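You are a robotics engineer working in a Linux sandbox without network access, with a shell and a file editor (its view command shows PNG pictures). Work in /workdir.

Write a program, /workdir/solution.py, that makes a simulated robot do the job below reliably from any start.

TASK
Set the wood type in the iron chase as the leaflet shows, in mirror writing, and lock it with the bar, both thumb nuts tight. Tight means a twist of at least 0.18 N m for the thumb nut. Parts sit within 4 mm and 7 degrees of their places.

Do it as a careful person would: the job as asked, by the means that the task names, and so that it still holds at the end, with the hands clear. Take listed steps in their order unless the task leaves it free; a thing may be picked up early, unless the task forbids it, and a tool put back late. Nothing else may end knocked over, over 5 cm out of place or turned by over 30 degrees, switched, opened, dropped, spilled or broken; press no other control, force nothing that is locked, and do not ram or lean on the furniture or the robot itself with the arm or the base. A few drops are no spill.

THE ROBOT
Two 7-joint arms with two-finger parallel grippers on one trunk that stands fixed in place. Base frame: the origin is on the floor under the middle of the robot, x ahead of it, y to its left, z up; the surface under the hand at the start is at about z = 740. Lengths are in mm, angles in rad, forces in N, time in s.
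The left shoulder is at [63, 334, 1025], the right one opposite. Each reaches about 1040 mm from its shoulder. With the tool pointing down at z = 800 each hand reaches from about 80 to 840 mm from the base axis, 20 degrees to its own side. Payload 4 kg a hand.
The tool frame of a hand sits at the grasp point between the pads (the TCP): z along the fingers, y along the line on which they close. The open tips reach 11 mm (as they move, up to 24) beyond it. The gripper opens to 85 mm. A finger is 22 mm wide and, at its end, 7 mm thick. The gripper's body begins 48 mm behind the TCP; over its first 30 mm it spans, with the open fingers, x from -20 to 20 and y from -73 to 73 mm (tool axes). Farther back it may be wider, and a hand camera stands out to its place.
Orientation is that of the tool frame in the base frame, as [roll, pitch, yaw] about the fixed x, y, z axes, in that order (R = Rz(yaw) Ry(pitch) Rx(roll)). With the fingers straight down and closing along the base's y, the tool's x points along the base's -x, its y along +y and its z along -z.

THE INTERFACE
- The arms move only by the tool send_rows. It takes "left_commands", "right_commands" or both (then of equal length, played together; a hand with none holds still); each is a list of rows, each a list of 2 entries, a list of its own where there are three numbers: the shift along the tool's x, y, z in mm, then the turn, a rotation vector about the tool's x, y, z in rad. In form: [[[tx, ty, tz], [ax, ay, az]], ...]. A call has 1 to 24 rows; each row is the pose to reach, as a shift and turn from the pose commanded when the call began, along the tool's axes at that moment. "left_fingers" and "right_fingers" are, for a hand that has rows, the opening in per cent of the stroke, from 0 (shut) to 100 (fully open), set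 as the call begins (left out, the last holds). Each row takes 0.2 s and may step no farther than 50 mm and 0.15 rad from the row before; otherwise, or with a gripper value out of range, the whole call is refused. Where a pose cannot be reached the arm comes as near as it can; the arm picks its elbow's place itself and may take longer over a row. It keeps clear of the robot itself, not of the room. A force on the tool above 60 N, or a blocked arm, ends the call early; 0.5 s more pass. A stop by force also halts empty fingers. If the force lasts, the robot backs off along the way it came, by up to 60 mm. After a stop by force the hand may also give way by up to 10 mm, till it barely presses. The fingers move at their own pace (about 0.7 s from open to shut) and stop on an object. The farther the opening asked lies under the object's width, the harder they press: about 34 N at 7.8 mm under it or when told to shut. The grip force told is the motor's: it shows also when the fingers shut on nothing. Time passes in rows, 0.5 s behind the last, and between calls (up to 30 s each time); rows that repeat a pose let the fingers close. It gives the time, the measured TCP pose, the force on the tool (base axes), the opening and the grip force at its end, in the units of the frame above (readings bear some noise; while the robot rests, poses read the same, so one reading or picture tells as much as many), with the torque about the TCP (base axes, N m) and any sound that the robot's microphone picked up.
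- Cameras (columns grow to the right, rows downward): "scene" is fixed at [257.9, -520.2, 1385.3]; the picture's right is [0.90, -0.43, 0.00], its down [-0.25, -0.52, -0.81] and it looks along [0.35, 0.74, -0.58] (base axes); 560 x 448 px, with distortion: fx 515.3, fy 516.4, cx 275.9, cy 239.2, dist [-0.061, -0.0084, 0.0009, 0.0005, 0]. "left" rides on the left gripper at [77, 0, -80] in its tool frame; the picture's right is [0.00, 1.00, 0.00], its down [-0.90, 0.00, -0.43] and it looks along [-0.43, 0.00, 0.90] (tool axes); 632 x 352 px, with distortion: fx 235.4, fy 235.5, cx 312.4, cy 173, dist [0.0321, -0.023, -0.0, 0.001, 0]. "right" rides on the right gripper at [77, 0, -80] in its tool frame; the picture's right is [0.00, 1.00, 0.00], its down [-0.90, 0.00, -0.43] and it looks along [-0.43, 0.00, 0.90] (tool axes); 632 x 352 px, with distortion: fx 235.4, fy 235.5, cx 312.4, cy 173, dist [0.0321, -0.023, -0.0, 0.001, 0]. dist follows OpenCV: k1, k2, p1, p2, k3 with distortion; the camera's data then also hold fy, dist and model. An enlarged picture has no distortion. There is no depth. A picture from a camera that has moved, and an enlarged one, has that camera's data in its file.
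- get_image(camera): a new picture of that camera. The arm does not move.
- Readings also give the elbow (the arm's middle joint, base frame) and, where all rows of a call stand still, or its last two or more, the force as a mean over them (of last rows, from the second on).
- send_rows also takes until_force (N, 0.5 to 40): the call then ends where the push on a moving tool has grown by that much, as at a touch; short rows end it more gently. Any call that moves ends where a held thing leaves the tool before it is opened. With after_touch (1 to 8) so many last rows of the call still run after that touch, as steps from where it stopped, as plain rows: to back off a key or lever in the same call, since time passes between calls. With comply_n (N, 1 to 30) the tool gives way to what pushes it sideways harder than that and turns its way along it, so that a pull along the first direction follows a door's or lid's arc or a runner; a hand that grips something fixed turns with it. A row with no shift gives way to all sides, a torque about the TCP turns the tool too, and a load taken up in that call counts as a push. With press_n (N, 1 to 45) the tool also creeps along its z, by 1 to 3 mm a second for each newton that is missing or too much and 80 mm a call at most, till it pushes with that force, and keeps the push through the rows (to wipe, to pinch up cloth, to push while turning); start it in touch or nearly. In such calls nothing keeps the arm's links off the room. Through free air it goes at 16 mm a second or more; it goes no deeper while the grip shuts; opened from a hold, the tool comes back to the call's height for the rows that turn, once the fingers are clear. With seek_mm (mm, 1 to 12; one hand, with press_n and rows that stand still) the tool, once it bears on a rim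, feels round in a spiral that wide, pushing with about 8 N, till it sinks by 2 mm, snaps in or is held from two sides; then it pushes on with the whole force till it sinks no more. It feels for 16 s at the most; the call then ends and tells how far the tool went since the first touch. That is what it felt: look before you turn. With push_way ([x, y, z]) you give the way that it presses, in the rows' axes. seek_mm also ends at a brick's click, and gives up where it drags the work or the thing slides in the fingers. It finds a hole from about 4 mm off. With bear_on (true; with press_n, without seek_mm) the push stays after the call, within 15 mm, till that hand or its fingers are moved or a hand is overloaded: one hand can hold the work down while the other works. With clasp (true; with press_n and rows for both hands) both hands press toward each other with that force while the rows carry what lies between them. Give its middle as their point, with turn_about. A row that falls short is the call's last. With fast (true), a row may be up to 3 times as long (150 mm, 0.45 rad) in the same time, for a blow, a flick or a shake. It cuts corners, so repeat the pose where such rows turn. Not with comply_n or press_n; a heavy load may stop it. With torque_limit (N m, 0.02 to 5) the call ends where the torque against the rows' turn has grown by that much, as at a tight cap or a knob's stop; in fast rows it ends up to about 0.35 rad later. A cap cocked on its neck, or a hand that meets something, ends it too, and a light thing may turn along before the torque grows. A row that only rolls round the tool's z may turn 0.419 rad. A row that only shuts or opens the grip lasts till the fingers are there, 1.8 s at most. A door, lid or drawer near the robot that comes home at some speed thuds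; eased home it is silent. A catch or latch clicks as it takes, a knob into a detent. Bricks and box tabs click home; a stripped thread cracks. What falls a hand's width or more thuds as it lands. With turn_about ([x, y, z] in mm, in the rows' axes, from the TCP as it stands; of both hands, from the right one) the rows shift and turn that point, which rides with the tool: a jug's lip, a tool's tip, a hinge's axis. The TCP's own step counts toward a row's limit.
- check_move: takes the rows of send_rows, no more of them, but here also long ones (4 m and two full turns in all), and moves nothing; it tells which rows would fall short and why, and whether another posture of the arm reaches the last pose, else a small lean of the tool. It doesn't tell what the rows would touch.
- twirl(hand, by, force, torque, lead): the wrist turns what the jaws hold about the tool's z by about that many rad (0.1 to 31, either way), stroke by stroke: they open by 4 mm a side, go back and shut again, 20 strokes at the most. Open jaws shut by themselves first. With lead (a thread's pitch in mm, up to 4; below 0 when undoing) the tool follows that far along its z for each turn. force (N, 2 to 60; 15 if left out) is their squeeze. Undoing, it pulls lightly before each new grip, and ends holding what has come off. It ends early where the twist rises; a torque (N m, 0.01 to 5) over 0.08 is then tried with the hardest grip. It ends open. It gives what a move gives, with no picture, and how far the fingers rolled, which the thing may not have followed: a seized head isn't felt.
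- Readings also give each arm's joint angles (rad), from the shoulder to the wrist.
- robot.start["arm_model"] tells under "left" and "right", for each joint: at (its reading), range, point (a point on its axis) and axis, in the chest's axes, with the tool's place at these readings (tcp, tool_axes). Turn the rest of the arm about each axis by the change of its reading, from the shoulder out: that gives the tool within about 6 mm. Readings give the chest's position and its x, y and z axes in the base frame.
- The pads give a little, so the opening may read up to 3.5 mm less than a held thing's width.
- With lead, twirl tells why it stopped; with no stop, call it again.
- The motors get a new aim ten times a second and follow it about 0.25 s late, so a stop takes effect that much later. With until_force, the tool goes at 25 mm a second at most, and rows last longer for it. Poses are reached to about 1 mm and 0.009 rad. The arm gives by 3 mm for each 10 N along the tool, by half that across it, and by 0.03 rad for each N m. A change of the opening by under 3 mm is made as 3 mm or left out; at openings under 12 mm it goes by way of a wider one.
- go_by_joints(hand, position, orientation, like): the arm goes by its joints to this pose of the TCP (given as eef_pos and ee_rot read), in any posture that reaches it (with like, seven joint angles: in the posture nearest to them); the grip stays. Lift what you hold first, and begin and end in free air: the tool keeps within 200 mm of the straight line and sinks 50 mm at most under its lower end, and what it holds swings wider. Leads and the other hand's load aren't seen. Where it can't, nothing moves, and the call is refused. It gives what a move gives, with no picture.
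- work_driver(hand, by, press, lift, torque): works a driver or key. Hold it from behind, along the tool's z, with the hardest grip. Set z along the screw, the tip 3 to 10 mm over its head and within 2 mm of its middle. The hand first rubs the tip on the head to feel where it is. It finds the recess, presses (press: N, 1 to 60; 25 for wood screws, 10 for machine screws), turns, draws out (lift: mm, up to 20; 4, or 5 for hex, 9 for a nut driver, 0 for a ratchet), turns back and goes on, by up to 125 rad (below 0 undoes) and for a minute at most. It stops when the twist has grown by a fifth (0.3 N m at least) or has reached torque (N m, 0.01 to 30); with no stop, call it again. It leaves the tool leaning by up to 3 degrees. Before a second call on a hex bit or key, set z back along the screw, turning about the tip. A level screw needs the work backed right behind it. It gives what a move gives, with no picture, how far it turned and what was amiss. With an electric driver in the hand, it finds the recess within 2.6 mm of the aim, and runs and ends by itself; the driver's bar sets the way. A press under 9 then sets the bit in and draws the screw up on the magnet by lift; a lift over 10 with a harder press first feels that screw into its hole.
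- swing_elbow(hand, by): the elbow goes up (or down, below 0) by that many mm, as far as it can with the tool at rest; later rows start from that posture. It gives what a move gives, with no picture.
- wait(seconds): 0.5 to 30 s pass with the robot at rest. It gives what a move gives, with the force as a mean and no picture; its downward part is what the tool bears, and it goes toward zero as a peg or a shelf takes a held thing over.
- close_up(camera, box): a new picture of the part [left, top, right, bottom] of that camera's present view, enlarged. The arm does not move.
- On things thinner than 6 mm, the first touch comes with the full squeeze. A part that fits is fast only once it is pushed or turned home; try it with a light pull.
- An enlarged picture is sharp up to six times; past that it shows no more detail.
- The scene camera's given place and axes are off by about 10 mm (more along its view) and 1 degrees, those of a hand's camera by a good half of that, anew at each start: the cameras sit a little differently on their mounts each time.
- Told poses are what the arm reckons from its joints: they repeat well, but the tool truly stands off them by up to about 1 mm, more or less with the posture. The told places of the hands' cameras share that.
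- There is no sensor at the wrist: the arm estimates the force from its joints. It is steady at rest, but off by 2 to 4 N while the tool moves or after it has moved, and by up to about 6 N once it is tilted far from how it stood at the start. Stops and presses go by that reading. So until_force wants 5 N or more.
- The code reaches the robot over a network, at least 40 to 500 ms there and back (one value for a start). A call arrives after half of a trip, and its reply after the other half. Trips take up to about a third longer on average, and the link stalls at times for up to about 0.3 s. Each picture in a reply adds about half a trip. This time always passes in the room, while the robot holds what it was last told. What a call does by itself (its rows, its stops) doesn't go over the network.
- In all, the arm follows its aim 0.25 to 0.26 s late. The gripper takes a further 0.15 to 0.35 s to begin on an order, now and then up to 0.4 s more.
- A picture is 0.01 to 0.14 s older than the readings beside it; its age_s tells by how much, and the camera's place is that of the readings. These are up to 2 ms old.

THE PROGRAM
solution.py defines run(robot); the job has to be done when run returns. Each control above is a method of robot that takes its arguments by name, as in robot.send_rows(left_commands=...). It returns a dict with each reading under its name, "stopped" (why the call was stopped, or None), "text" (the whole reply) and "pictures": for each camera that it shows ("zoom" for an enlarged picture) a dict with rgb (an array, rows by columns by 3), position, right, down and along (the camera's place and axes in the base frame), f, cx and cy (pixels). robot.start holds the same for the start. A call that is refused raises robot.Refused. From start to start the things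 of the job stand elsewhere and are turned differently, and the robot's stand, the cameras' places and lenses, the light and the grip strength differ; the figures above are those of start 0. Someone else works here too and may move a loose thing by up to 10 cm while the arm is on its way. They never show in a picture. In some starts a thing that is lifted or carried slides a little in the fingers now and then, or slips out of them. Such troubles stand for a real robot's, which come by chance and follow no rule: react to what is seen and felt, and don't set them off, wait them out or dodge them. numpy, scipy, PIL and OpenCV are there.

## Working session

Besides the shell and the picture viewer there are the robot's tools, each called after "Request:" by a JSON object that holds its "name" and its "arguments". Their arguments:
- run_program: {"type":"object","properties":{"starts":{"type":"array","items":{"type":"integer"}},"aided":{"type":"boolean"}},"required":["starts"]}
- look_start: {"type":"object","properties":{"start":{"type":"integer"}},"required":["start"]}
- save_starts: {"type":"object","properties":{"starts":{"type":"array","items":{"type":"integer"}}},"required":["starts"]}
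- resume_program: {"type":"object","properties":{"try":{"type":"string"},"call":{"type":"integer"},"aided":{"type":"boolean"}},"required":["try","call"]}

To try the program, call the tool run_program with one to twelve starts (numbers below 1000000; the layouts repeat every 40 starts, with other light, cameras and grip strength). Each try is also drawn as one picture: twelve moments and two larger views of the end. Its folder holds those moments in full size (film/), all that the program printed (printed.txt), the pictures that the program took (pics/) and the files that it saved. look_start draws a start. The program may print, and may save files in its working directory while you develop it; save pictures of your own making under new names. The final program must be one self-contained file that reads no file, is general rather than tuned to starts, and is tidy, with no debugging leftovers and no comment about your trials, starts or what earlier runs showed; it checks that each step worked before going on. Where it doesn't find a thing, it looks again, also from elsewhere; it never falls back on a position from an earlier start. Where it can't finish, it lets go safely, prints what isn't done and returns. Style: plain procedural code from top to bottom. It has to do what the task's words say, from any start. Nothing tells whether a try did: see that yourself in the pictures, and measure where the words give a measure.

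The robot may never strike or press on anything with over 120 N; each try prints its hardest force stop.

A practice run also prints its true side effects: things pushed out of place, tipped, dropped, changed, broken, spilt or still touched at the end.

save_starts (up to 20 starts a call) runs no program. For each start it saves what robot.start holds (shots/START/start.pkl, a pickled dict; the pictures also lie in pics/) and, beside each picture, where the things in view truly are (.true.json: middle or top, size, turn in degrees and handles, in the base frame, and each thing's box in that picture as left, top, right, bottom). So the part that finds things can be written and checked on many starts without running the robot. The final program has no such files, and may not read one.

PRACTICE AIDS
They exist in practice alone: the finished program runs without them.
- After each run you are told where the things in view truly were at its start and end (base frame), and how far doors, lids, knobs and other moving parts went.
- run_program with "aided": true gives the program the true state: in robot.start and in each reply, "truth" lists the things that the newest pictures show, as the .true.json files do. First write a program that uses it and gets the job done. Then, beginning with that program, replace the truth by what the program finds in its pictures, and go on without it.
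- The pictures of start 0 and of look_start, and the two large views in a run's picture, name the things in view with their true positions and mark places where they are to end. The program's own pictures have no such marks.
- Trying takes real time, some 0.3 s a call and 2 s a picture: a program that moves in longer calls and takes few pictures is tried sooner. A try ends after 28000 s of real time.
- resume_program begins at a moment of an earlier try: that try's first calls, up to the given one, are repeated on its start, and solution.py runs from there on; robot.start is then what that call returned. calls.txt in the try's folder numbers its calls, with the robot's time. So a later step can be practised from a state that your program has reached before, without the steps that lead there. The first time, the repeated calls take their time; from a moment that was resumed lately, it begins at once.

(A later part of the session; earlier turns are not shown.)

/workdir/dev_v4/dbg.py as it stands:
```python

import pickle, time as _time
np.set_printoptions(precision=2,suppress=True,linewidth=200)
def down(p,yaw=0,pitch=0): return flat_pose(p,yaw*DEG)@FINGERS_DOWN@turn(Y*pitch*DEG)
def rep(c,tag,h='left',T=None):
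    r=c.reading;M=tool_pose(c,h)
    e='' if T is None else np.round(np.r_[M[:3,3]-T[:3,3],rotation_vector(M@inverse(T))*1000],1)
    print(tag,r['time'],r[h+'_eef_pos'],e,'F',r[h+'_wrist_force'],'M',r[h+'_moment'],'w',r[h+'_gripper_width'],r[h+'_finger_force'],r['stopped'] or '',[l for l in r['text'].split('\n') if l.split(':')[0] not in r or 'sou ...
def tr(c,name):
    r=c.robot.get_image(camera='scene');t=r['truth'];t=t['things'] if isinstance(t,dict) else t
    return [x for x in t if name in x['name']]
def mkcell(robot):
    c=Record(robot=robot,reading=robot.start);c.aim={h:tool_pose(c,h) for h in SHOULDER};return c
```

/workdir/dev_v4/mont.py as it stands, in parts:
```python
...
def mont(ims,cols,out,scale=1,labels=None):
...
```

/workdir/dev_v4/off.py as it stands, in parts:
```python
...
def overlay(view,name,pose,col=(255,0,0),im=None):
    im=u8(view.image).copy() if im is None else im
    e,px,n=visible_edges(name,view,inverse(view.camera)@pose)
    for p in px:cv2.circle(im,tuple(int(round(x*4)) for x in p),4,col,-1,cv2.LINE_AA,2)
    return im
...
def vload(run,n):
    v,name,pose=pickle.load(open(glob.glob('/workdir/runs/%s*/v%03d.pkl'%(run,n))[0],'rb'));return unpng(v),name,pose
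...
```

Request:
{"name": "run_program", "arguments": {"starts": [69,80,81,82,83,84,85,86]}}

```text
start 69: the program ran to its end; ended at 1972 s after 797 calls; force stops 0; side effects: none; picture: runs/041_start69/film.png
truly, at the start (base frame, mm): iron chase middle [712.0, 72.0, 763.0], turned -6.0 degrees; letter t block middle [362.0, 116.0, 752.0], turned -45.0 degrees; letter h block middle [428.0, -62.0, 752.0], turned -56.0 degrees; letter a block middle [500.0, -32.0, 761.0], turned 92.0 degrees; letter n block middle [614.0, -133.0, 761.0], turned -21.0 degrees; letter k block middle [479.0, 204.0, 761.0], turned 90.0 degrees; red leaf block middle [811.0, 306.0, 752.0], turned 94.0 degrees; letter y block middle [768.0, -129.0, 761.0], turned -86.0 degrees; letter o block middle [548.0, 87.0, 761.0], turned -123.0 degrees; letter u block middle [419.0, 16.0, 752.0], turned 159.0 degrees; green leaf block middle [563.0, 174.0, 761.0], turned -76.0 degrees; locking bar middle [487.0, 92.0, 763.0], turned 176.0 degrees; thumb nut middle [548.0, 361.0, 748.0], turned 178.0 degrees; thumb nut middle [696.0, 236.0, 757.0], turned -135.0 degrees; yellow leaf blotter middle [527.0, -263.0, 763.0], turned -90.0 degrees; press lid middle [625.0, -263.0, 767.0], turned -90.0 degrees
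truly, at the end (base frame, mm): iron chase middle [712.0, 72.0, 763.0], turned -6.0 degrees; letter t block middle [772.0, 90.0, 769.0], turned -6.0 degrees; letter h block middle [751.0, 92.0, 769.0], turned 174.0 degrees; letter a block middle [729.0, 95.0, 769.0], turned -6.0 degrees; letter n block middle [705.0, 97.0, 769.0], turned -6.0 degrees; letter k block middle [683.0, 99.0, 769.0], turned -6.0 degrees; red leaf block middle [238.0, 290.0, 752.0], turned 136.0 degrees; letter y block middle [768.0, -129.0, 761.0], turned -86.0 degrees; letter o block middle [548.0, 87.0, 761.0], turned -123.0 degrees; letter u block middle [419.0, 16.0, 752.0], turned 159.0 degrees; green leaf block middle [563.0, 174.0, 761.0], turned -76.0 degrees; locking bar middle [487.0, 92.0, 763.0], turned 176.0 degrees; thumb nut middle [548.0, 361.0, 748.0], turned 178.0 degrees; thumb nut middle [696.0, 236.0, 757.0], turned -136.0 degrees; wing nut middle [530.0, -392.0, 758.0], turned 0.0 degrees; yellow leaf blotter middle [527.0, -263.0, 763.0], turned -90.0 degrees
Not finished: a part cannot be found: red leaf. Not set: red leaf, Y, O, U, green leaf, bar. Nuts tight: 0 of 2.

start 80: the program ran to its end; ended at 1777 s after 829 calls; force stops 0; side effects: none; picture: runs/041_start80/film.png
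truly, at the start (base frame, mm): iron chase middle [633.0, 72.0, 763.0], turned -90.0 degrees; letter t block middle [430.0, 110.0, 752.0], turned 60.0 degrees; letter h block middle [591.0, -76.0, 761.0], turned -85.0 degrees; letter a block middle [523.0, 356.0, 752.0], turned 87.0 degrees; letter n block middle [588.0, 190.0, 761.0], turned 111.0 degrees; letter k block middle [742.0, 109.0, 761.0], turned -8.0 degrees; red leaf block middle [490.0, 223.0, 761.0], turned 112.0 degrees; letter y block middle [477.0, -70.0, 761.0], turned 42.0 degrees; letter o block middle [594.0, 249.0, 761.0], turned -170.0 degrees; letter u block middle [676.0, 373.0, 752.0], turned 27.0 degrees; green leaf block middle [409.0, 43.0, 752.0], turned -41.0 degrees; locking bar middle [505.0, 73.0, 763.0], turned 0.0 degrees; thumb nut middle [763.0, 50.0, 757.0], turned -36.0 degrees; thumb nut middle [635.0, -89.0, 757.0], turned -97.0 degrees; yellow leaf blotter middle [527.0, -263.0, 763.0], turned -90.0 degrees; blue project board middle [623.0, 72.0, 744.0], turned -90.0 degrees
truly, at the end (base frame, mm): iron chase middle [633.0, 72.0, 763.0], turned -90.0 degrees; letter t block middle [657.0, 14.0, 769.0], turned -90.0 degrees; letter h block middle [657.0, 35.0, 769.0], turned -90.0 degrees; letter a block middle [657.0, 58.0, 769.0], turned -91.0 degrees; letter n block middle [657.0, 81.0, 769.0], turned 89.0 degrees; letter k block middle [658.0, 103.0, 769.0], turned -91.0 degrees; red leaf block middle [609.0, 16.0, 769.0], turned -90.0 degrees; letter y block middle [610.0, 38.0, 769.0], turned -90.0 degrees; letter o block middle [609.0, 60.0, 769.0], turned 90.0 degrees; letter u block middle [610.0, 80.0, 769.0], turned -90.0 degrees; green leaf block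 middle [610.0, 102.0, 769.0], turned -90.0 degrees; locking bar middle [634.0, 127.0, 772.0], turned 89.0 degrees; thumb nut middle [566.0, 128.0, 780.0], turned -124.0 degrees; thumb nut middle [702.0, 127.0, 780.0], turned -8.0 degrees; wing nut middle [530.0, -392.0, 758.0], turned 0.0 degrees; yellow leaf blotter middle [527.0, -263.0, 763.0], turned -90.0 degrees
The type is set and locked, both thumb nuts tight.

start 81: the program ran to its end; ended at 1490 s after 930 calls; force stops 0; side effects: none; picture: runs/041_start81/film.png
truly, at the start (base frame, mm): iron chase middle [685.0, 160.0, 763.0], turned -90.0 degrees; letter t block middle [727.0, 419.0, 752.0], turned 135.0 degrees; letter h block middle [816.0, 45.0, 761.0], turned 118.0 degrees; letter a block middle [508.0, 408.0, 752.0], turned -33.0 degrees; letter n block middle [583.0, -28.0, 761.0], turned 135.0 degrees; letter k block middle [593.0, 268.0, 761.0], turned 85.0 degrees; red leaf block middle [549.0, 320.0, 761.0], turned -22.0 degrees; letter y block middle [851.0, 165.0, 751.0], turned -9.0 degrees; letter o block middle [824.0, -38.0, 761.0], turned 38.0 degrees; letter u block middle [497.0, 188.0, 752.0], turned -164.0 degrees; green leaf block middle [772.0, -2.0, 761.0], turned 63.0 degrees; locking bar middle [557.0, 160.0, 763.0], turned 0.0 degrees; thumb nut middle [537.0, 44.0, 757.0], turned -67.0 degrees; thumb nut middle [617.0, 356.0, 757.0], turned 26.0 degrees; felt pad middle [577.0, -587.0, 764.0], turned -90.0 degrees; steel washer middle [580.0, -401.0, 760.0], turned -90.0 degrees
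truly, at the end (base frame, mm): iron chase middle [685.0, 160.0, 763.0], turned -90.0 degrees; letter t block middle [709.0, 102.0, 769.0], turned -90.0 degrees; letter h block middle [709.0, 123.0, 769.0], turned 90.0 degrees; letter a block middle [502.0, -9.0, 752.0], turned -33.0 degrees; letter n block middle [584.0, -27.0, 761.0], turned 138.0 degrees; letter k block middle [593.0, 268.0, 761.0], turned 85.0 degrees; red leaf block middle [549.0, 320.0, 761.0], turned -22.0 degrees; letter y block middle [428.0, 87.0, 751.0], turned -129.0 degrees; letter o block middle [824.0, -38.0, 761.0], turned 38.0 degrees; letter u block middle [497.0, 188.0, 752.0], turned -164.0 degrees; green leaf block middle [772.0, -2.0, 761.0], turned 63.0 degrees; locking bar middle [551.0, 162.0, 763.0], turned 11.0 degrees; thumb nut middle [537.0, 44.0, 757.0], turned -67.0 degrees; thumb nut middle [617.0, 356.0, 757.0], turned 26.0 degrees; steel washer middle [580.0, -349.0, 760.0], turned -90.0 degrees; steel washer middle [580.0, -401.0, 760.0], turned -90.0 degrees
Not finished: a part would not go to its place: A. Not set: A, N, K, red leaf, Y, O, U, green leaf, bar. Nuts tight: 0 of 2.

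start 82: the program ran to its end; ended at 2140 s after 1114 calls; force stops 0; side effects: none; picture: runs/041_start82/film.png
truly, at the start (base frame, mm): iron chase middle [635.0, 60.0, 763.0], turned -90.0 degrees; letter t block middle [528.0, 374.0, 752.0], turned -100.0 degrees; letter h block middle [365.0, 29.0, 752.0], turned 99.0 degrees; letter a block middle [577.0, 276.0, 761.0], turned 127.0 degrees; letter n block middle [484.0, -104.0, 761.0], turned -139.0 degrees; letter k block middle [684.0, 254.0, 761.0], turned -79.0 degrees; red leaf block middle [748.0, 305.0, 752.0], turned -159.0 degrees; letter y block middle [760.0, -138.0, 761.0], turned 61.0 degrees; letter o block middle [772.0, -48.0, 761.0], turned 19.0 degrees; letter u block middle [498.0, 230.0, 761.0], turned -105.0 degrees; green leaf block middle [694.0, -112.0, 761.0], turned 112.0 degrees; locking bar middle [482.0, 81.0, 763.0], turned -158.0 degrees; thumb nut middle [753.0, 169.0, 757.0], turned -102.0 degrees; thumb nut middle [649.0, -119.0, 757.0], turned -175.0 degrees; yellow leaf blotter middle [527.0, -263.0, 763.0], turned -90.0 degrees; press lid middle [625.0, -263.0, 767.0], turned -90.0 degrees
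truly, at the end (base frame, mm): iron chase middle [636.0, 59.0, 763.0], turned -90.0 degrees; letter t block middle [660.0, 1.0, 769.0], turned -90.0 degrees; letter h block middle [660.0, 22.0, 769.0], turned -90.0 degrees; letter a block middle [660.0, 45.0, 769.0], turned -90.0 degrees; letter n block middle [660.0, 69.0, 769.0], turned 90.0 degrees; letter k block middle [661.0, 91.0, 769.0], turned -90.0 degrees; red leaf block middle [612.0, 3.0, 769.0], turned -90.0 degrees; letter y block middle [612.0, 26.0, 769.0], turned -90.0 degrees; letter o block middle [612.0, 47.0, 769.0], turned -90.0 degrees; letter u block middle [613.0, 68.0, 769.0], turned -90.0 degrees; green leaf block middle [612.0, 90.0, 769.0], turned -90.0 degrees; locking bar middle [637.0, 114.0, 772.0], turned -90.0 degrees; thumb nut middle [704.0, 115.0, 780.0], turned 71.0 degrees; thumb nut middle [568.0, 115.0, 780.0], turned 93.0 degrees; wing nut middle [530.0, -392.0, 758.0], turned 0.0 degrees; yellow leaf blotter middle [527.0, -263.0, 763.0], turned -90.0 degrees
The type is set and locked, both thumb nuts tight.

start 83: the program ran to its end; ended at 2053 s after 962 calls; force stops 0; side effects: none; picture: runs/041_start83/film.png
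truly, at the start (base frame, mm): iron chase middle [635.0, 60.0, 763.0], turned -90.0 degrees; letter t block middle [459.0, 106.0, 752.0], turned 26.0 degrees; letter h block middle [431.0, -96.0, 752.0], turned 165.0 degrees; letter a block middle [676.0, 296.0, 756.0], turned -139.0 degrees; letter n block middle [770.0, 92.0, 761.0], turned 146.0 degrees; letter k block middle [572.0, 318.0, 752.0], turned -180.0 degrees; red leaf block middle [671.0, -59.0, 761.0], turned -10.0 degrees; letter y block middle [793.0, -18.0, 752.0], turned -83.0 degrees; letter o block middle [742.0, 242.0, 761.0], turned -47.0 degrees; letter u block middle [501.0, 322.0, 752.0], turned -107.0 degrees; green leaf block middle [761.0, 29.0, 761.0], turned -159.0 degrees; locking bar middle [433.0, 159.0, 754.0], turned 89.0 degrees; thumb nut middle [495.0, -92.0, 757.0], turned 13.0 degrees; thumb nut middle [405.0, 71.0, 748.0], turned 116.0 degrees; yellow leaf blotter middle [527.0, -263.0, 763.0], turned -90.0 degrees; press lid middle [625.0, -263.0, 767.0], turned -90.0 degrees
truly, at the end (base frame, mm): iron chase middle [636.0, 60.0, 763.0], turned -90.0 degrees; letter t block middle [659.0, 2.0, 769.0], turned -90.0 degrees; letter h block middle [660.0, 23.0, 769.0], turned 90.0 degrees; letter a block middle [659.0, 46.0, 769.0], turned -90.0 degrees; letter n block middle [660.0, 69.0, 769.0], turned -90.0 degrees; letter k block middle [660.0, 91.0, 769.0], turned -90.0 degrees; red leaf block middle [612.0, 4.0, 769.0], turned -90.0 degrees; letter y block middle [612.0, 27.0, 769.0], turned -90.0 degrees; letter o block middle [612.0, 48.0, 769.0], turned 90.0 degrees; letter u block middle [612.0, 68.0, 769.0], turned -90.0 degrees; green leaf block middle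 [612.0, 90.0, 769.0], turned -90.0 degrees; locking bar middle [636.0, 115.0, 772.0], turned -90.0 degrees; thumb nut middle [568.0, 116.0, 780.0], turned 82.0 degrees; thumb nut middle [704.0, 115.0, 780.0], turned 126.0 degrees; wing nut middle [530.0, -392.0, 758.0], turned 0.0 degrees; yellow leaf blotter middle [527.0, -263.0, 763.0], turned -90.0 degrees
The type is set and locked, both thumb nuts tight.

start 84: the program ran to its end; ended at 1549 s after 813 calls; force stops 0; side effects: none; picture: runs/041_start84/film.png
truly, at the start (base frame, mm): iron chase middle [689.0, 94.0, 763.0], turned 176.0 degrees; letter t block middle [521.0, 337.0, 752.0], turned -72.0 degrees; letter h block middle [405.0, 76.0, 752.0], turned 140.0 degrees; letter a block middle [696.0, 339.0, 752.0], turned -94.0 degrees; letter n block middle [555.0, 37.0, 761.0], turned -39.0 degrees; letter k block middle [790.0, -112.0, 752.0], turned 98.0 degrees; red leaf block middle [745.0, 238.0, 761.0], turned 178.0 degrees; letter y block middle [659.0, -90.0, 761.0], turned 46.0 degrees; letter o block middle [476.0, -78.0, 761.0], turned -112.0 degrees; letter u block middle [645.0, 318.0, 752.0], turned -3.0 degrees; green leaf block middle [413.0, 154.0, 752.0], turned 3.0 degrees; locking bar middle [483.0, -119.0, 760.0], turned 91.0 degrees; thumb nut middle [511.0, 217.0, 757.0], turned -85.0 degrees; thumb nut middle [370.0, 137.0, 748.0], turned 17.0 degrees; yellow leaf blotter middle [527.0, -263.0, 763.0], turned -90.0 degrees; blue project board middle [625.0, 60.0, 744.0], turned -90.0 degrees
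truly, at the end (base frame, mm): iron chase middle [689.0, 95.0, 763.0], turned 176.0 degrees; letter t block middle [629.0, 76.0, 769.0], turned 176.0 degrees; letter h block middle [650.0, 75.0, 769.0], turned 176.0 degrees; letter a block middle [673.0, 73.0, 769.0], turned 176.0 degrees; letter n block middle [696.0, 71.0, 769.0], turned -4.0 degrees; letter k block middle [718.0, 69.0, 769.0], turned 176.0 degrees; red leaf block middle [635.0, 124.0, 769.0], turned 176.0 degrees; letter y block middle [657.0, 122.0, 769.0], turned 176.0 degrees; letter o block middle [678.0, 121.0, 769.0], turned 176.0 degrees; letter u block middle [699.0, 118.0, 769.0], turned 176.0 degrees; green leaf block middle [721.0, 117.0, 769.0], turned 176.0 degrees; locking bar middle [745.0, 92.0, 772.0], turned 176.0 degrees; thumb nut middle [739.0, 23.0, 780.0], turned 170.0 degrees; thumb nut middle [749.0, 159.0, 780.0], turned 124.0 degrees; wing nut middle [530.0, -392.0, 758.0], turned 0.0 degrees; yellow leaf blotter middle [527.0, -263.0, 763.0], turned -90.0 degrees
The type is set and locked, both thumb nuts tight.

start 85: the program ran to its end; ended at 2602 s after 1178 calls; force stops 0; side effects: none; picture: runs/041_start85/film.png
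truly, at the start (base frame, mm): iron chase middle [635.0, 60.0, 763.0], turned -90.0 degrees; letter t block middle [373.0, 41.0, 752.0], turned -137.0 degrees; letter h block middle [615.0, -119.0, 761.0], turned 72.0 degrees; letter a block middle [757.0, 236.0, 761.0], turned -35.0 degrees; letter n block middle [548.0, -63.0, 761.0], turned 135.0 degrees; letter k block middle [573.0, 349.0, 752.0], turned -96.0 degrees; red leaf block middle [773.0, 120.0, 761.0], turned -4.0 degrees; letter y block middle [505.0, -120.0, 761.0], turned 165.0 degrees; letter o block middle [676.0, -112.0, 761.0], turned 179.0 degrees; letter u block middle [584.0, 313.0, 753.0], turned -178.0 degrees; green leaf block middle [790.0, -81.0, 752.0], turned -94.0 degrees; locking bar middle [497.0, 33.0, 763.0], turned 178.0 degrees; thumb nut middle [410.0, 141.0, 748.0], turned -138.0 degrees; thumb nut middle [434.0, 248.0, 748.0], turned -20.0 degrees; yellow leaf blotter middle [527.0, -263.0, 763.0], turned -90.0 degrees; press lid middle [625.0, -263.0, 767.0], turned -90.0 degrees
truly, at the end (base frame, mm): iron chase middle [634.0, 59.0, 763.0], turned -90.0 degrees; letter t block middle [658.0, 1.0, 769.0], turned -90.0 degrees; letter h block middle [658.0, 22.0, 769.0], turned 90.0 degrees; letter a block middle [658.0, 45.0, 769.0], turned -90.0 degrees; letter n block middle [658.0, 69.0, 769.0], turned 90.0 degrees; letter k block middle [658.0, 91.0, 769.0], turned -90.0 degrees; red leaf block middle [610.0, 3.0, 769.0], turned -90.0 degrees; letter y block middle [610.0, 26.0, 769.0], turned -90.0 degrees; letter o block middle [610.0, 47.0, 769.0], turned 90.0 degrees; letter u block middle [610.0, 67.0, 769.0], turned -90.0 degrees; green leaf block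 middle [610.0, 89.0, 769.0], turned -90.0 degrees; locking bar middle [634.0, 115.0, 772.0], turned -90.0 degrees; thumb nut middle [566.0, 115.0, 780.0], turned 61.0 degrees; thumb nut middle [702.0, 115.0, 780.0], turned -116.0 degrees; wing nut middle [530.0, -392.0, 758.0], turned 0.0 degrees; yellow leaf blotter middle [527.0, -263.0, 763.0], turned -90.0 degrees
The type is set and locked, both thumb nuts tight.

start 86: the program ran to its end; ended at 2567 s after 1284 calls; force stops 0; side effects: none; picture: runs/041_start86/film.png
truly, at the start (base frame, mm): iron chase middle [635.0, 60.0, 763.0], turned -90.0 degrees; letter t block middle [725.0, 174.0, 761.0], turned 16.0 degrees; letter h block middle [640.0, -110.0, 761.0], turned -111.0 degrees; letter a block middle [520.0, 140.0, 761.0], turned -107.0 degrees; letter n block middle [750.0, -139.0, 761.0], turned 177.0 degrees; letter k block middle [665.0, 366.0, 752.0], turned -165.0 degrees; red leaf block middle [535.0, 367.0, 752.0], turned 78.0 degrees; letter y block middle [503.0, -135.0, 761.0], turned 58.0 degrees; letter o block middle [418.0, 27.0, 752.0], turned -151.0 degrees; letter u block middle [555.0, 296.0, 756.0], turned -158.0 degrees; green leaf block middle [486.0, -31.0, 761.0], turned 110.0 degrees; locking bar middle [800.0, 179.0, 752.0], turned 179.0 degrees; thumb nut middle [466.0, 102.0, 749.0], turned -174.0 degrees; thumb nut middle [451.0, 152.0, 748.0], turned 4.0 degrees; blue project board middle [625.0, 60.0, 744.0], turned -90.0 degrees; yellow leaf blotter middle [527.0, -263.0, 763.0], turned -90.0 degrees
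truly, at the end (base frame, mm): iron chase middle [635.0, 59.0, 763.0], turned -90.0 degrees; letter t block middle [659.0, 1.0, 769.0], turned -90.0 degrees; letter h block middle [659.0, 22.0, 769.0], turned -90.0 degrees; letter a block middle [659.0, 45.0, 769.0], turned -90.0 degrees; letter n block middle [659.0, 69.0, 769.0], turned 90.0 degrees; letter k block middle [659.0, 91.0, 769.0], turned -90.0 degrees; red leaf block middle [611.0, 3.0, 769.0], turned -90.0 degrees; letter y block middle [610.0, 26.0, 769.0], turned -90.0 degrees; letter o block middle [611.0, 47.0, 769.0], turned -90.0 degrees; letter u block middle [611.0, 67.0, 769.0], turned -90.0 degrees; green leaf block middle [611.0, 89.0, 769.0], turned -90.0 degrees; locking bar middle [634.0, 114.0, 772.0], turned -90.0 degrees; thumb nut middle [567.0, 115.0, 780.0], turned -56.0 degrees; thumb nut middle [703.0, 115.0, 780.0], turned -20.0 degrees; wing nut middle [530.0, -392.0, 758.0], turned 0.0 degrees; yellow leaf blotter middle [527.0, -263.0, 763.0], turned -90.0 degrees
The type is set and locked, both thumb nuts tight.
```

```bash
cd /workdir; grep -nE "EVENT|surveying|note|== set_part|plan|pick|clear" runs/041_start69/log.txt | sed -n '/set_part red leaf/,$p' | cut -c1-150 | head -14; echo; grep -nE "EVENT|surveying|note|== set_part|plan|pick|clear|grip|ident" runs/041_start81/log.txt | sed -n '/set_part A/,$p' | cut -c1-150 | head -90
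```

```text
82:695 == set_part red leaf call 350  
83:695 plan red leaf red leaf [810.31 308.39 751.22] ('left', False, 7.9, 23.5, 10)  
84:707 pick red leaf left [ 0.01 -0.01  0.1 ] m0.87 #25
86:743 note ('red leaf', array([393.8, 134.7, 751. ]), 0, 0.78) True  
87:743 plan red leaf red leaf [393.8  134.73 751.02] ('left', True, 4.2, 26.0, 10)  
88:753 pick red leaf left [-0.06  0.08  0.14] m0.83 #27
89:768 EVENT test drop at [615.8, 80.9, 849.4]  
90:800 surveying 403  
91:834 note ('block', array([586.2, 108.9, 760.4]), 177, 0.72) True  
92:834 plan red leaf block [586.23 108.87 760.43] ('left', False, 16.2, 22.0, 50)  
100:883 pick block left [ 0.18  0.27 -0.  ] m0.89 #28
102:934 note ('red leaf', array([396.4, 136.4, 753.5]), 90, 0.7) True  
103:934 plan red leaf red leaf [396.38 136.43 753.46] ('left', False, 13.4, 23.5, 40)  
108:958 pick red leaf left [0.21 0.26 0.07] m0.60 #30

40:348 == set_part A call 193  
41:348 plan A A [507.7  406.69 751.36] ('left', True, 2.5, 26.0, 0)  
42:354 pick A left [ 1.1  -0.16  0.03] m0.80 #8
43:366 EVENT test drop at [708.5, 147.4, 849.4]  
44:366 plan A block [849.12 164.81 751.37] ('left', False, 12.0, 26.0, 20)  
45:379 pick block left [ 0.46 -0.13 -0.02] m0.77 #9
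46:396 grip block [-0.59 -0.   -0.07] [-0.03 -3.39  0.01] m0.63 #10
47:415 note ('Y', array([438.9,  74.1, 751.7]), 90, 0.65) True  
48:441 surveying 249  
50:453 note ('bar', array([556. , 159. , 763.3]), 1, 0.55) True  
51:466 note ('A', array([624.8, 264.8, 762.1]), 90, 0.72) True  
53:472 note ('nut', array([616.2, 355.1, 757.6]), 1, 0.74) True  
55:478 note ('nut', array([535.9,  43.9, 758. ]), 1, 0.64) True  
56:487 note ('U', array([496.3, 188. , 752. ]), 1, 0.7) True  
57:495 note ('Y', array([438.7,  74.2, 751.8]), 90, 0.73) True  
58:495 plan A A [624.84 264.76 762.11] ('left', False, 16.0, 23.0, 0)  
59:508 pick A left [0.24 0.04 0.03] m0.70 #11
60:522 grip A [-0.79  0.04  0.17] [ 0.02 -0.03 -0.01] m0.26 #12
61:573 note ('A', array([397.2, -14.8, 752.4]), 90, 0.47) True  
62:573 plan A A [397.25 -14.81 752.43] ('left', False, 11.2, 26.0, 40)  
63:589 pick A left [-1.15  0.05  0.36] m0.80 #13
64:606 grip A [-0.14 -0.22 -0.68] [-0.04 -0.74  0.01] m0.79 #14
65:625 note ('A', array([393.6, -15.4, 751.6]), 0, 0.67) True  
66:625 plan A A [393.59 -15.36 751.63] ('left', True, 2.5, 26.0, 0)  
67:631 pick A left [ 0.16 -0.35 -0.05] m0.74 #15
68:643 EVENT test drop at [559.3, 70.0, 849.7]  
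69:665 surveying 383  
71:676 note ('bar', array([556.1, 159.4, 761.7]), 1, 0.58) True  
73:691 note ('nut', array([616.2, 355.2, 758. ]), 1, 0.77) True  
75:696 note ('nut', array([536.1,  44. , 757.7]), 0, 0.73) True  
76:705 note ('Y', array([427.9,  87.7, 751.8]), 90, 0.62) True  
77:736 note ('A', array([444. ,  61.3, 752.2]), 91, 0.51) True  
78:747 note ('U', array([496.2, 187.8, 752.2]), 1, 0.73) True  
79:747 plan A A [443.98  61.25 752.15] ('left', True, 10.4, 26.0, 50)  
80:762 pick A left [-0.05  0.86  0.54] m0.75 #16
81:773 EVENT test drop at [551.6, 89.4, 850.8]  
82:795 surveying 468  
84:805 note ('bar', array([556. , 159.2, 762.5]), 0, 0.65) True  
86:822 note ('nut', array([616.3, 355.4, 757.8]), 1, 0.72) True  
88:830 note ('nut', array([536. ,  43.8, 757.8]), 1, 0.66) True  
89:837 note ('A', array([504.7, -59.4, 753.6]), 91, 0.62) True  
90:846 note ('Y', array([427.9,  87. , 751.7]), 90, 0.64) True  
91:855 note ('U', array([496.2, 187.7, 752.3]), 1, 0.71) True  
92:855 plan A A [504.74 -59.41 753.57] ('left', False, 15.4, 23.0, 0)  
93:868 pick A left [0.45 0.21 0.05] m0.71 #17
94:878 grip A [-1.29  0.31  0.84] [-0.07  0.39  0.12] m0.75 #18
95:892 note ('A', array([440.3, -31.6, 753.7]), 91, 0.57) True  
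96:892 plan A A [440.32 -31.6  753.65] ('left', False, 11.9, 24.0, 40)  
97:910 pick A left [ 1.62  0.11 -0.03] m0.72 #19
98:928 grip A [ 1.95  0.03 -0.59] [-0.01 16.19  0.02] m0.81 #20
99:944 note ('A', array([435.1, -35.5, 751.7]), 1, 0.66) True  
100:944 plan A A [435.11 -35.5  751.71] ('left', True, 3.2, 26.0, 0)  
101:948 pick A left [ 0.39 -0.07 -0.02] m0.76 #21
102:960 grip A [-1.89 -0.31 -0.18] [-0.36 -0.12  0.39] m0.75 #22
109:987 grip A [-0.32 -0.    0.43] [-0.18 -0.02  0.18] m0.69 #24
110:1000 note ('A', array([436.7, -38. , 751.8]), 1, 0.66) True  
111:1000 plan A A [436.65 -37.98 751.76] ('left', True, 3.9, 26.0, 0)  
112:1004 pick A left [ 0.68 -0.13 -0.05] m0.77 #25
113:1016 grip A [-2.19 -0.24 -0.96] [-0.34  0.05  0.31] m0.88 #26
120:1043 grip A [-0.39  0.03  0.63] [-0.11  0.17  0.07] m0.73 #28
121:1057 note ('A', array([438.7, -40.4, 751.5]), 0, 0.69) True  
122:1057 plan A A [438.69 -40.41 751.46] ('left', True, 4.6, 26.0, 0)  
123:1063 pick A left [ 0.21 -0.08 -0.04] m0.77 #29
124:1075 grip A [-2.42 -0.39 -0.93] [-0.32  0.36  0.24] m0.78 #30
131:1103 grip A [-0.27  0.06  0.32] [-0.21 -0.13  0.22] m0.75 #32
132:1116 note ('A', array([440.1, -43.1, 751.5]), 0, 0.66) True  
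133:1116 plan A A [440.09 -43.15 751.47] ('left', True, 5.3, 26.0, 0)  
134:1122 pick A left [ 0.4   0.16 -0.02] m0.80 #33
135:1134 grip A [-2.54 -0.34 -0.82] [-0.33  0.67  0.26] m0.77 #34
142:1162 grip A [-0.31  0.04  0.36] [-0.23 -0.13  0.28] m0.78 #36
143:1176 note ('A', array([442.1, -45.5, 751.6]), 0, 0.68) True  
144:1176 plan A A [442.1  -45.49 751.63] ('left', True, 5.4, 26.0, 20)  
145:1182 pick A left [ 0.34  0.47 -0.01] m0.71 #37
146:1193 EVENT test drop at [560.5, 36.1, 853.0]  
147:1216 surveying 755  
149:1227 note ('bar', array([549.9, 160.9, 762.2]), 1, 0.63) True  
150:1260 note ('K', array([592.6, 267.5, 760.6]), 0, 0.7) True  
152:1269 note ('nut', array([615.9, 355.2, 758.4]), 2, 0.72) True  
154:1276 note ('nut', array([535.8,  43.9, 757.9]), 2, 0.63) True  
155:1286 note ('A', array([496.9,  -4.2, 752. ]), 0, 0.67) True  
156:1300 note ('U', array([496.3, 187.9, 751.9]), 2, 0.63) True  
157:1309 note ('Y', array([428.2,  87.2, 751.5]), 90, 0.65) True  
158:1309 plan A A [496.95  -4.21 751.97] ('left', True, 6.1, 26.0, 20)  
159:1315 pick A left [ 0.57 -0.01 -0.03] m0.72 #38
160:1327 grip A [-1.13 -0.05  0.81] [-0.31 -0.24  0.37] m0.74 #39
167:1354 grip A [-0.61 -0.08  1.06] [-0.23  0.11  0.29] m0.85 #41
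168:1368 note ('A', array([498.3,  -5.5, 751.9]), 1, 0.69) True  
169:1368 plan A A [498.26  -5.45 751.88] ('left', True, 6.2, 26.0, 0)  
170:1375 pick A left [ 0.61  0.06 -0.11] m0.73 #42
171:1386 grip A [-1.63 -0.17  0.39] [-0.43 -0.11  0.46] m0.81 #43
```

```bash
cd /workdir; sed -n '99,122p' runs/041_start81/log.txt | cut -c1-150; echo; sed -n '103,135p' runs/041_start69/log.txt | cut -c1-190; cat > /tmp/a.py <<'E'
exec(open('/workdir/dev/off.py').read())
ims=[]
for n in (22,23,26,27):
    v,name,pose=vload('041_start81',n); ims.append(overlay(v,name,pose))
mont(ims,2,'/workdir/pics/a.png',1.3)
E
python3 /tmp/a.py
```

```text
944 note ('A', array([435.1, -35.5, 751.7]), 1, 0.66) True  
944 plan A A [435.11 -35.5  751.71] ('left', True, 3.2, 26.0, 0)  
948 pick A left [ 0.39 -0.07 -0.02] m0.76 #21
960 grip A [-1.89 -0.31 -0.18] [-0.36 -0.12  0.39] m0.75 #22
960 chase [-2.36  0.47  0.  ] -0.04 m0.95 #23
965 lower [-1.24 -0.83  9.84] [0.2, 0.0, 0.8] None  
969 lower [-0.94 -0.22  9.94] [0.2, -1.3, 1.8] None  
972 lower [-1.24 -0.73  9.64] [0.2, -0.7, 1.7] None  
975 lower [-1.34 -0.32  9.44] [-1.1, 0.1, 2.4] None  
978 lower [-1.34 -0.63  9.74] [-0.8, 0.5, 2.0] None  
987 grip A [-0.32 -0.    0.43] [-0.18 -0.02  0.18] m0.69 #24
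1000 note ('A', array([436.7, -38. , 751.8]), 1, 0.66) True  
1000 plan A A [436.65 -37.98 751.76] ('left', True, 3.9, 26.0, 0)  
1004 pick A left [ 0.68 -0.13 -0.05] m0.77 #25
1016 grip A [-2.19 -0.24 -0.96] [-0.34  0.05  0.31] m0.88 #26
1016 chase [-0.28 -0.16  0.  ] 0.05 m0.93 #27
1021 lower [-1.57 -0.45  9.32] [-0.1, -0.8, 2.4] None  
1024 lower [-1.77 -0.35  8.92] [-0.1, 0.3, 0.4] None  
1028 lower [-1.37 -0.85  9.72] [1.9, 0.4, 2.6] None  
1031 lower [-1.27 -0.54  9.32] [0.2, -1.2, 1.1] None  
1034 lower [-1.37 -1.35 10.12] [1.4, 0.0, 2.2] None  
1043 grip A [-0.39  0.03  0.63] [-0.11  0.17  0.07] m0.73 #28
1057 note ('A', array([438.7, -40.4, 751.5]), 0, 0.69) True  
1057 plan A A [438.69 -40.41 751.46] ('left', True, 4.6, 26.0, 0)  

934 plan red leaf red leaf [396.38 136.43 753.46] ('left', False, 13.4, 23.5, 40)  
949 elbow swing_elbow [332.0, 373.0, 1342.9] -0.25  
950 elbow swing_elbow [332.9, 373.0, 1343.0] -0.25  
951 elbow swing_elbow [332.9, 373.0, 1343.0] -0.25  
955 elbow swing_elbow [374.9, 354.0, 1302.8] -0.10  
958 pick red leaf left [0.21 0.26 0.07] m0.60 #30
970 EVENT send_rows stopped in row 11 (left hand): the held thing left the tool; the commanded pose is now the measured one []  
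985 identify 485 [395. 135. 750.] ('block', 0.0004733486443718325)  
1016 surveying 504  
1030 identify 512 [812.   2. 750.] ('block', 0.3377275529755166)  
1050 identify 519 [848. 276. 750.] ('block', 0.34848478615079725)  
1062 note ('T', array([772.6,  92. , 768.1]), 2, 0.64) False  
1072 identify 531 [730.18  71.67 790.7 ] ('block', 0.4535079089349319)  
1089 identify 537 [694.37  75.34 790.7 ] ('block', 0.48961895213084183)  
1104 identify 543 [657.56  79.12 790.7 ] ('block', 0.3782306536653693)  
1124 identify 549 [762.9  28.1 790.7] ('block', 0.318693859700486)  
1155 identify 555 [726.09  31.88 790.7 ] ('block', 0.2626386335832766)  
1186 identify 561 [690.28  35.55 790.7 ] ('block', 0.27643016786006736)  
1209 identify 567 [653.48  39.33 790.7 ] ('block', 0.38077286780305436)  
1246 identify 573 [771.07 107.68 790.7 ] ('block', 0.4604970531166949)  
1272 identify 579 [734.26 111.46 790.7 ] ('block', 0.48427591236583906)  
1304 note ('K', array([683.3, 100.8, 768.4]), 1, 0.68) False  
1314 identify 591 [661.64 118.91 790.7 ] ('block', 0.5241928751165982)  
1358 surveying 609  
1375 bore 0.42 0.01  
1375 identify 615 [840. 276. 750.] ('nut', 0.31475880260868094)  
1390 identify 621 [792. 160. 777.] ('block', 0.3458928706122044)  
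1417 note ('T', array([772.6,  91.7, 768. ]), 2, 0.64) False  
1427 identify 633 [730.18  71.67 790.7 ] ('block', 0.4486076084971709)  
1442 identify 639 [694.37  75.34 790.7 ] ('block', 0.4991243783845699)  
1468 identify 645 [657.56  79.12 790.7 ] ('block', 0.39125976752111336)  
1493 identify 651 [762.9  28.1 790.7] ('block', 0.3204519365839312)  
1520 identify 657 [726.09  31.88 790.7 ] ('block', 0.2703007430723147)  
```

View /workdir/pics/a.png

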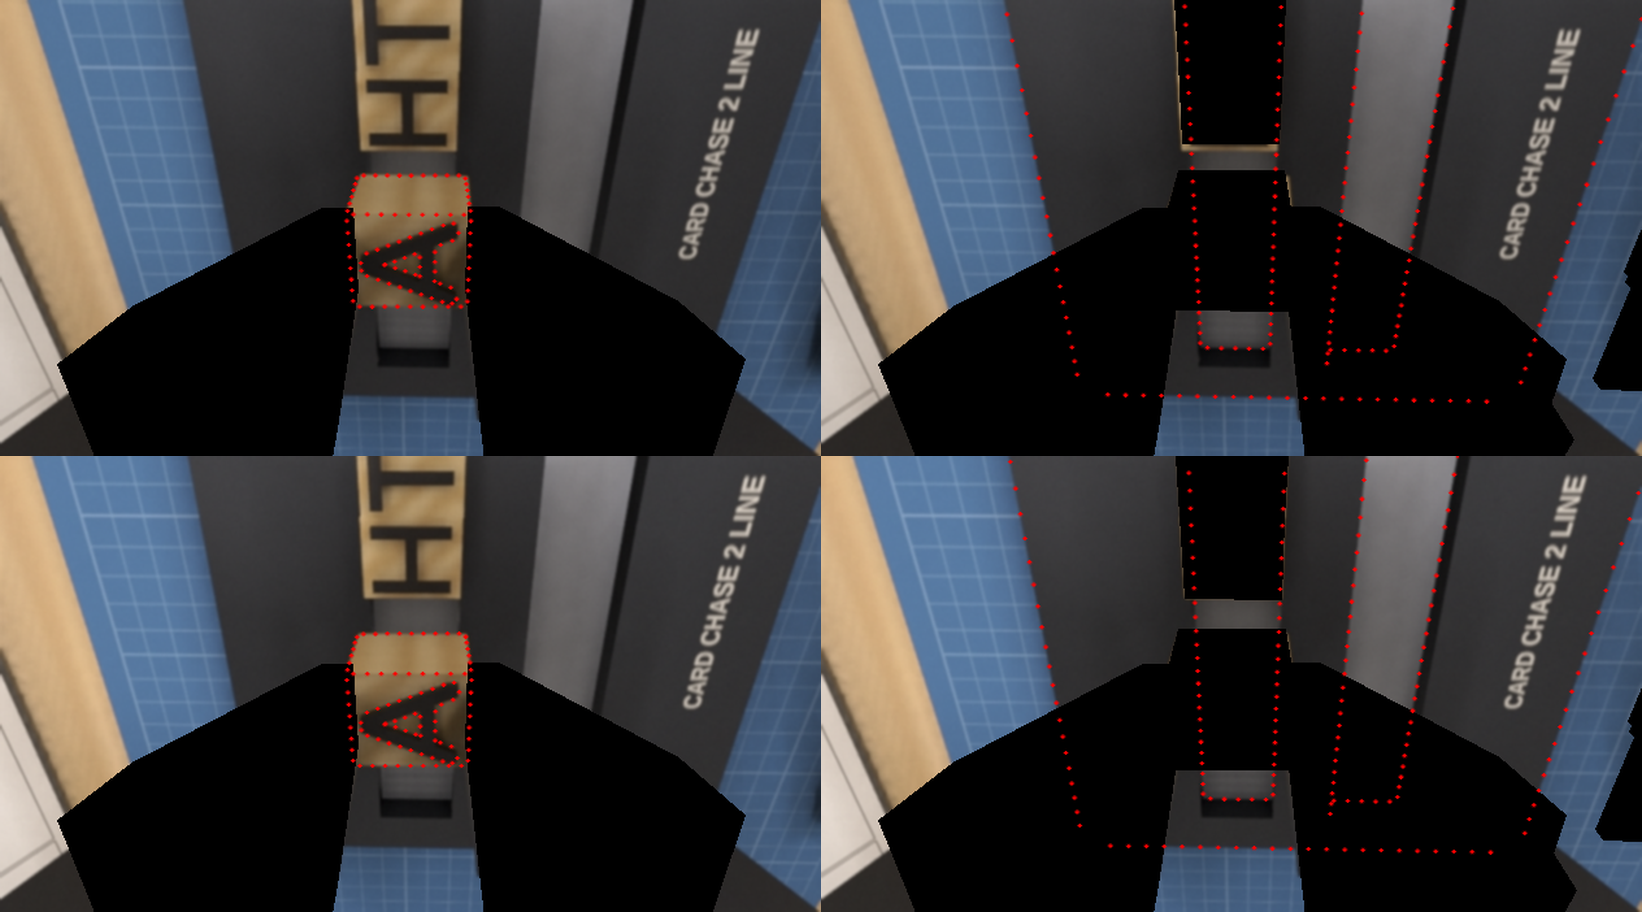

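```bash
cd /workdir; awk '$3>940 && $3<981' runs/041_start81/trace.txt | cut -c1-230; awk '$2>960 && $2<966' runs/041_start81/calls.txt | cut -c1-400; grep -E "lower|slide|grip [TH]|chase" runs/041_start81/log.txt | head -9
```

```text
555 send_rows 941.5 left [383.1, 5.2, 870.0] [-3.108, -0.009, -0.579] [0.777, 0.55, -0.047, 1.731, 0.079, 0.862, -0.288] [220.0, 180.0, 1384.1] [0.3, 0.5, 0.1] 85.2
557 send_rows 943.2 left [314.9, -22.3, 846.9] [-3.109, 0.014, -1.276] [0.806, 0.564, -0.232, 1.827, 0.229, 0.78, 0.108] [219.1, 172.1, 1381.0] [1.7, 0.7, 1.9] 85.2
558 send_rows 944.0 left [314.7, -22.3, 844.0] [-3.11, 0.014, -1.272] [0.806, 0.571, -0.23, 1.829, 0.229, 0.771, 0.105] [220.1, 171.0, 1380.1] [0.7, 0.5, 1.0] 85.2
560 send_rows 947.0 left [430.7, -35.7, 849.3] [-3.112, -0.014, -0.779] [0.733, 0.693, -0.099, 1.536, 0.12, 0.906, -0.105] [263.1, 155.0, 1349.0] [-0.4, 0.6, 0.5] 34.1
561 send_rows 948.2 left [431.2, -35.1, 817.8] [-3.11, -0.014, -0.78] [0.737, 0.74, -0.094, 1.564, 0.127, 0.831, -0.11] [273.9, 143.9, 1336.0] [1.2, -0.3, 2.2] 34.1
563 send_rows 949.4 left [431.9, -35.0, 802.4] [-3.11, -0.016, -0.78] [0.737, 0.764, -0.091, 1.573, 0.133, 0.796, -0.113] [279.0, 139.0, 1328.9] [0.4, 0.5, 1.4] 34.1
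564 send_rows 951.8 left [432.4, -34.5, 777.5] [-3.11, -0.014, -0.78] [0.738, 0.806, -0.086, 1.587, 0.138, 0.74, -0.119] [288.0, 130.1, 1315.9] [0.2, -0.8, 0.9] 34.1
565 send_rows 953.0 left [432.5, -34.6, 778.0] [-3.11, -0.016, -0.78] [0.738, 0.806, -0.086, 1.587, 0.138, 0.74, -0.119] [288.1, 130.1, 1316.9] [0.3, -0.9, 2.1] 25.9
566 send_rows 954.6 left [433.1, -34.7, 787.9] [-3.11, -0.014, -0.78] [0.737, 0.791, -0.087, 1.58, 0.136, 0.764, -0.115] [285.1, 132.9, 1321.2] [1.7, 0.2, 0.4] 25.9
567 send_rows 955.9 left [431.9, -35.1, 817.6] [-3.11, -0.014, -0.78] [0.735, 0.74, -0.096, 1.562, 0.129, 0.831, -0.11] [274.2, 143.9, 1335.9] [0.3, -0.2, -0.6] 25.9
568 send_rows 958.7 left [705.9, 144.7, 859.0] [-3.122, 0.019, -1.565] [0.195, 1.056, -0.295, 0.754, 0.288, 1.347, 1.159] [420.0, 264.8, 1233.1] [0.6, -1.2, 0.8] 25.9
569 send_rows 959.8 left [707.0, 146.3, 832.3] [-3.119, 0.023, -1.565] [0.192, 1.077, -0.288, 0.796, 0.293, 1.283, 1.152] [424.1, 265.0, 1225.9] [0.3, -0.4, 0.6] 25.9
571 send_rows 961.0 left [706.6, 150.1, 830.3] [-3.121, 0.021, -1.565] [0.185, 1.077, -0.29, 0.805, 0.295, 1.278, 1.155] [424.0, 267.1, 1225.9] [0.8, -1.3, 0.4] 25.9
572 send_rows 965.2 left [707.5, 150.5, 805.4] [-3.119, 0.021, -1.566] [0.183, 1.103, -0.284, 0.829, 0.298, 1.225, 1.15] [429.9, 266.9, 1216.1] [0.2, 0.0, 0.8] 25.9
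573 send_rows 966.4 left [707.0, 150.6, 811.6] [-3.119, 0.021, -1.566] [0.183, 1.096, -0.286, 0.826, 0.297, 1.236, 1.152] [428.0, 267.2, 1219.0] [-0.2, 0.4, -1.1] 25.9
574 send_rows 967.4 left [708.0, 150.5, 809.6] [-3.108, 0.021, -1.566] [0.183, 1.091, -0.284, 0.843, 0.3, 1.215, 1.147] [426.9, 267.0, 1221.0] [-0.4, 0.1, 1.0] 25.9
575 send_rows 968.6 left [708.5, 151.1, 805.5] [-3.11, 0.021, -1.564] [0.183, 1.096, -0.283, 0.843, 0.302, 1.208, 1.147] [428.0, 268.1, 1218.2] [0.2, -1.3, 1.8] 25.9
576 send_rows 969.9 left [707.9, 150.4, 810.5] [-3.109, 0.021, -1.566] [0.183, 1.091, -0.284, 0.841, 0.3, 1.216, 1.147] [427.2, 268.0, 1221.0] [0.3, 0.4, -0.5] 25.9
577 send_rows 970.7 left [706.7, 150.8, 809.7] [-3.108, 0.021, -1.564] [0.183, 1.087, -0.284, 0.852, 0.3, 1.21, 1.145] [426.1, 268.0, 1222.1] [0.3, 0.2, 0.6] 25.9
578 send_rows 971.9 left [706.8, 150.6, 805.2] [-3.11, 0.021, -1.564] [0.183, 1.093, -0.283, 0.853, 0.302, 1.203, 1.145] [428.0, 268.0, 1220.0] [0.2, -0.7, 1.7] 25.9
579 send_rows 973.1 left [706.6, 150.7, 811.6] [-3.108, 0.021, -1.564] [0.183, 1.086, -0.284, 0.85, 0.3, 1.213, 1.145] [426.1, 268.0, 1222.9] [0.5, 0.1, -0.4] 25.9
580 send_rows 973.9 left [708.9, 150.8, 809.0] [-3.11, 0.021, -1.564] [0.183, 1.096, -0.283, 0.836, 0.3, 1.218, 1.148] [428.0, 267.1, 1219.0] [-0.6, -0.2, 1.0] 25.9
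581 send_rows 975.0 left [708.8, 151.0, 805.0] [-3.11, 0.021, -1.564] [0.183, 1.098, -0.283, 0.841, 0.3, 1.21, 1.147] [428.9, 266.8, 1218.0] [-1.1, 0.1, 2.4] 25.9
582 send_rows 976.3 left [708.8, 150.9, 811.7] [-3.108, 0.021, -1.564] [0.183, 1.091, -0.284, 0.838, 0.3, 1.22, 1.148] [426.9, 268.1, 1221.1] [0.5, -0.5, -0.7] 25.9
583 send_rows 977.3 left [705.5, 151.0, 808.7] [-3.11, 0.021, -1.565] [0.183, 1.086, -0.283, 0.859, 0.3, 1.204, 1.143] [426.1, 268.1, 1223.1] [0.8, -0.2, 0.8] 25.9
584 send_rows 978.5 left [706.0, 150.7, 805.3] [-3.108, 0.021, -1.565] [0.183, 1.091, -0.283, 0.859, 0.3, 1.201, 1.143] [426.9, 268.0, 1221.0] [-0.8, 0.5, 2.0] 25.9
585 send_rows 979.7 left [705.9, 150.7, 811.1] [-3.108, 0.021, -1.564] [0.183, 1.084, -0.283, 0.855, 0.3, 1.211, 1.145] [426.1, 267.9, 1223.0] [-0.2, 0.3, -1.5] 25.9
571 961.0 s send_rows
572 965.2 s send_rows
31 spot_chase 0.70 [690. 172. 767.]  
308 grip T [-0.12 -0.2  -0.57] [-0.4  -1.78  0.34] m0.87 #1
308 chase [-0.09 -0.4   0.  ] -0.08 m0.86 #2
314 lower [ 0.13 -0.16  0.05] [0.3, -1.7, 1.4] None  
316 slide [-0.03  0.06  0.35] [-2.2, 3.5, 0.7] None  
337 grip H [ 0.4  -0.19 -1.26] [-0.28  0.27  0.38] m0.81 #5
337 chase [2.01 0.41 0.  ] -0.02 m0.74 #6
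342 lower [ 0.14 -0.13  0.5 ] [0.1, 0.7, 3.6] None  
344 slide [-0.63 -0.14  0.98] [-0.1, 4.5, 3.3] None  
```

```bash
cd /workdir; awk '$3>918 && $3<941' runs/041_start81/trace.txt | cut -c1-230; grep -h -o "stopped[^\[]*" runs/04*/log.txt runs/03*/log.txt | sed 's/[0-9.]\+/N/g' | sort | uniq -c | sort -rn | head; cat runs/041_start81/pics/$(ls runs/041_start81/pics | grep json | head -1) | head -c 600
```

```text
542 send_rows 918.3 left [455.9, -18.3, 808.8] [3.129, -0.894, -2.354] [0.269, 1.084, -0.072, 1.262, -0.717, 1.367, 2.407] [419.9, 237.0, 1221.9] [-0.8, 0.2, 1.3] 24.0
543 send_rows 923.7 left [451.5, -18.9, 850.5] [2.92, 0.689, 0.442] [0.639, 0.951, 0.524, 1.37, -1.002, 1.52, -0.353] [340.0, 129.9, 1267.0] [-0.5, 0.0, 1.6] 24.0
544 send_rows 924.7 left [450.6, -19.1, 849.5] [-3.136, 0.7, 0.789] [0.668, 0.951, 0.565, 1.379, -1.016, 1.525, -0.611] [334.0, 121.0, 1265.8] [0.5, 0.0, 1.3] 24.0
545 go_by_joints 927.0 left [451.8, -18.8, 849.9] [3.142, 0.698, 0.786] [0.365, 0.897, -0.01, 1.363, -0.654, 1.274, -0.834] [369.1, 218.0, 1287.1] [0.3, 0.2, -1.0] 24.0
546 send_rows 928.3 left [450.8, -18.9, 804.2] [-3.14, 0.698, 0.787] [0.361, 0.972, -0.019, 1.379, -0.667, 1.203, -0.78] [387.1, 212.0, 1262.2] [0.4, -0.4, 2.0] 24.0
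548 send_rows 930.7 left [453.8, -17.5, 776.3] [-3.14, 0.965, 0.79] [0.229, 1.18, -0.105, 1.239, -0.738, 1.36, -0.679] [440.1, 247.0, 1186.2] [-2.2, -2.0, 5.8] 24.0
549 send_rows 932.4 left [453.9, -18.3, 773.8] [-3.138, 0.948, 0.795] [0.236, 1.173, -0.099, 1.248, -0.735, 1.344, -0.682] [438.0, 244.0, 1187.9] [-1.0, -0.6, 3.9] 24.0
550 send_rows 933.6 left [453.9, -18.2, 773.9] [-3.138, 0.943, 0.794] [0.239, 1.169, -0.098, 1.251, -0.735, 1.34, -0.684] [437.0, 244.0, 1189.9] [-0.6, -0.4, 2.3] 31.7
551 send_rows 934.8 left [468.5, -3.1, 788.5] [-3.138, 0.944, 0.794] [0.213, 1.161, -0.091, 1.21, -0.717, 1.398, -0.698] [438.1, 254.1, 1192.9] [0.0, -0.1, 1.1] 31.7
552 send_rows 939.1 left [421.5, 94.8, 852.2] [-3.117, -0.016, -0.229] [0.63, 0.525, 0.051, 1.852, 0.003, 0.759, -0.361] [234.0, 209.9, 1387.9] [1.8, 0.1, 1.4] 85.2
553 send_rows 939.9 left [420.9, 95.2, 848.1] [-3.114, -0.017, -0.229] [0.635, 0.532, 0.054, 1.859, 0.007, 0.745, -0.367] [235.0, 208.0, 1386.9] [1.0, -0.9, 1.2] 85.2
     82 stopped in row N (left hand): the force on the tool changed by as much as was asked; the commanded pose now lies on the row's line, as far along as the tool got  
     23 stopped in row N (left hand): the held thing left the tool; the commanded pose is now the measured one 
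      1 stopped in row N (right hand): the held thing left the tool; the commanded pose is now the measured one 
      1 stopped in row N (left hand): the arm was blocked (upper arm on something outside); the commanded pose is now the measured one 
{"position": [398.2, 434.2, 1102.5], "right": [0.0021, 1.0, 0.0], "down": [0.9029, -0.0019, 0.43], "along": [0.43, -0.0008, -0.9029], "f": 235.4, "cx": 312.4, "cy": 173.0, "fy": 235.5, "dist": [0.0321, -0.023, -0.0, 0.001, 0], "model": "radial", "age_s": 0.031}
```

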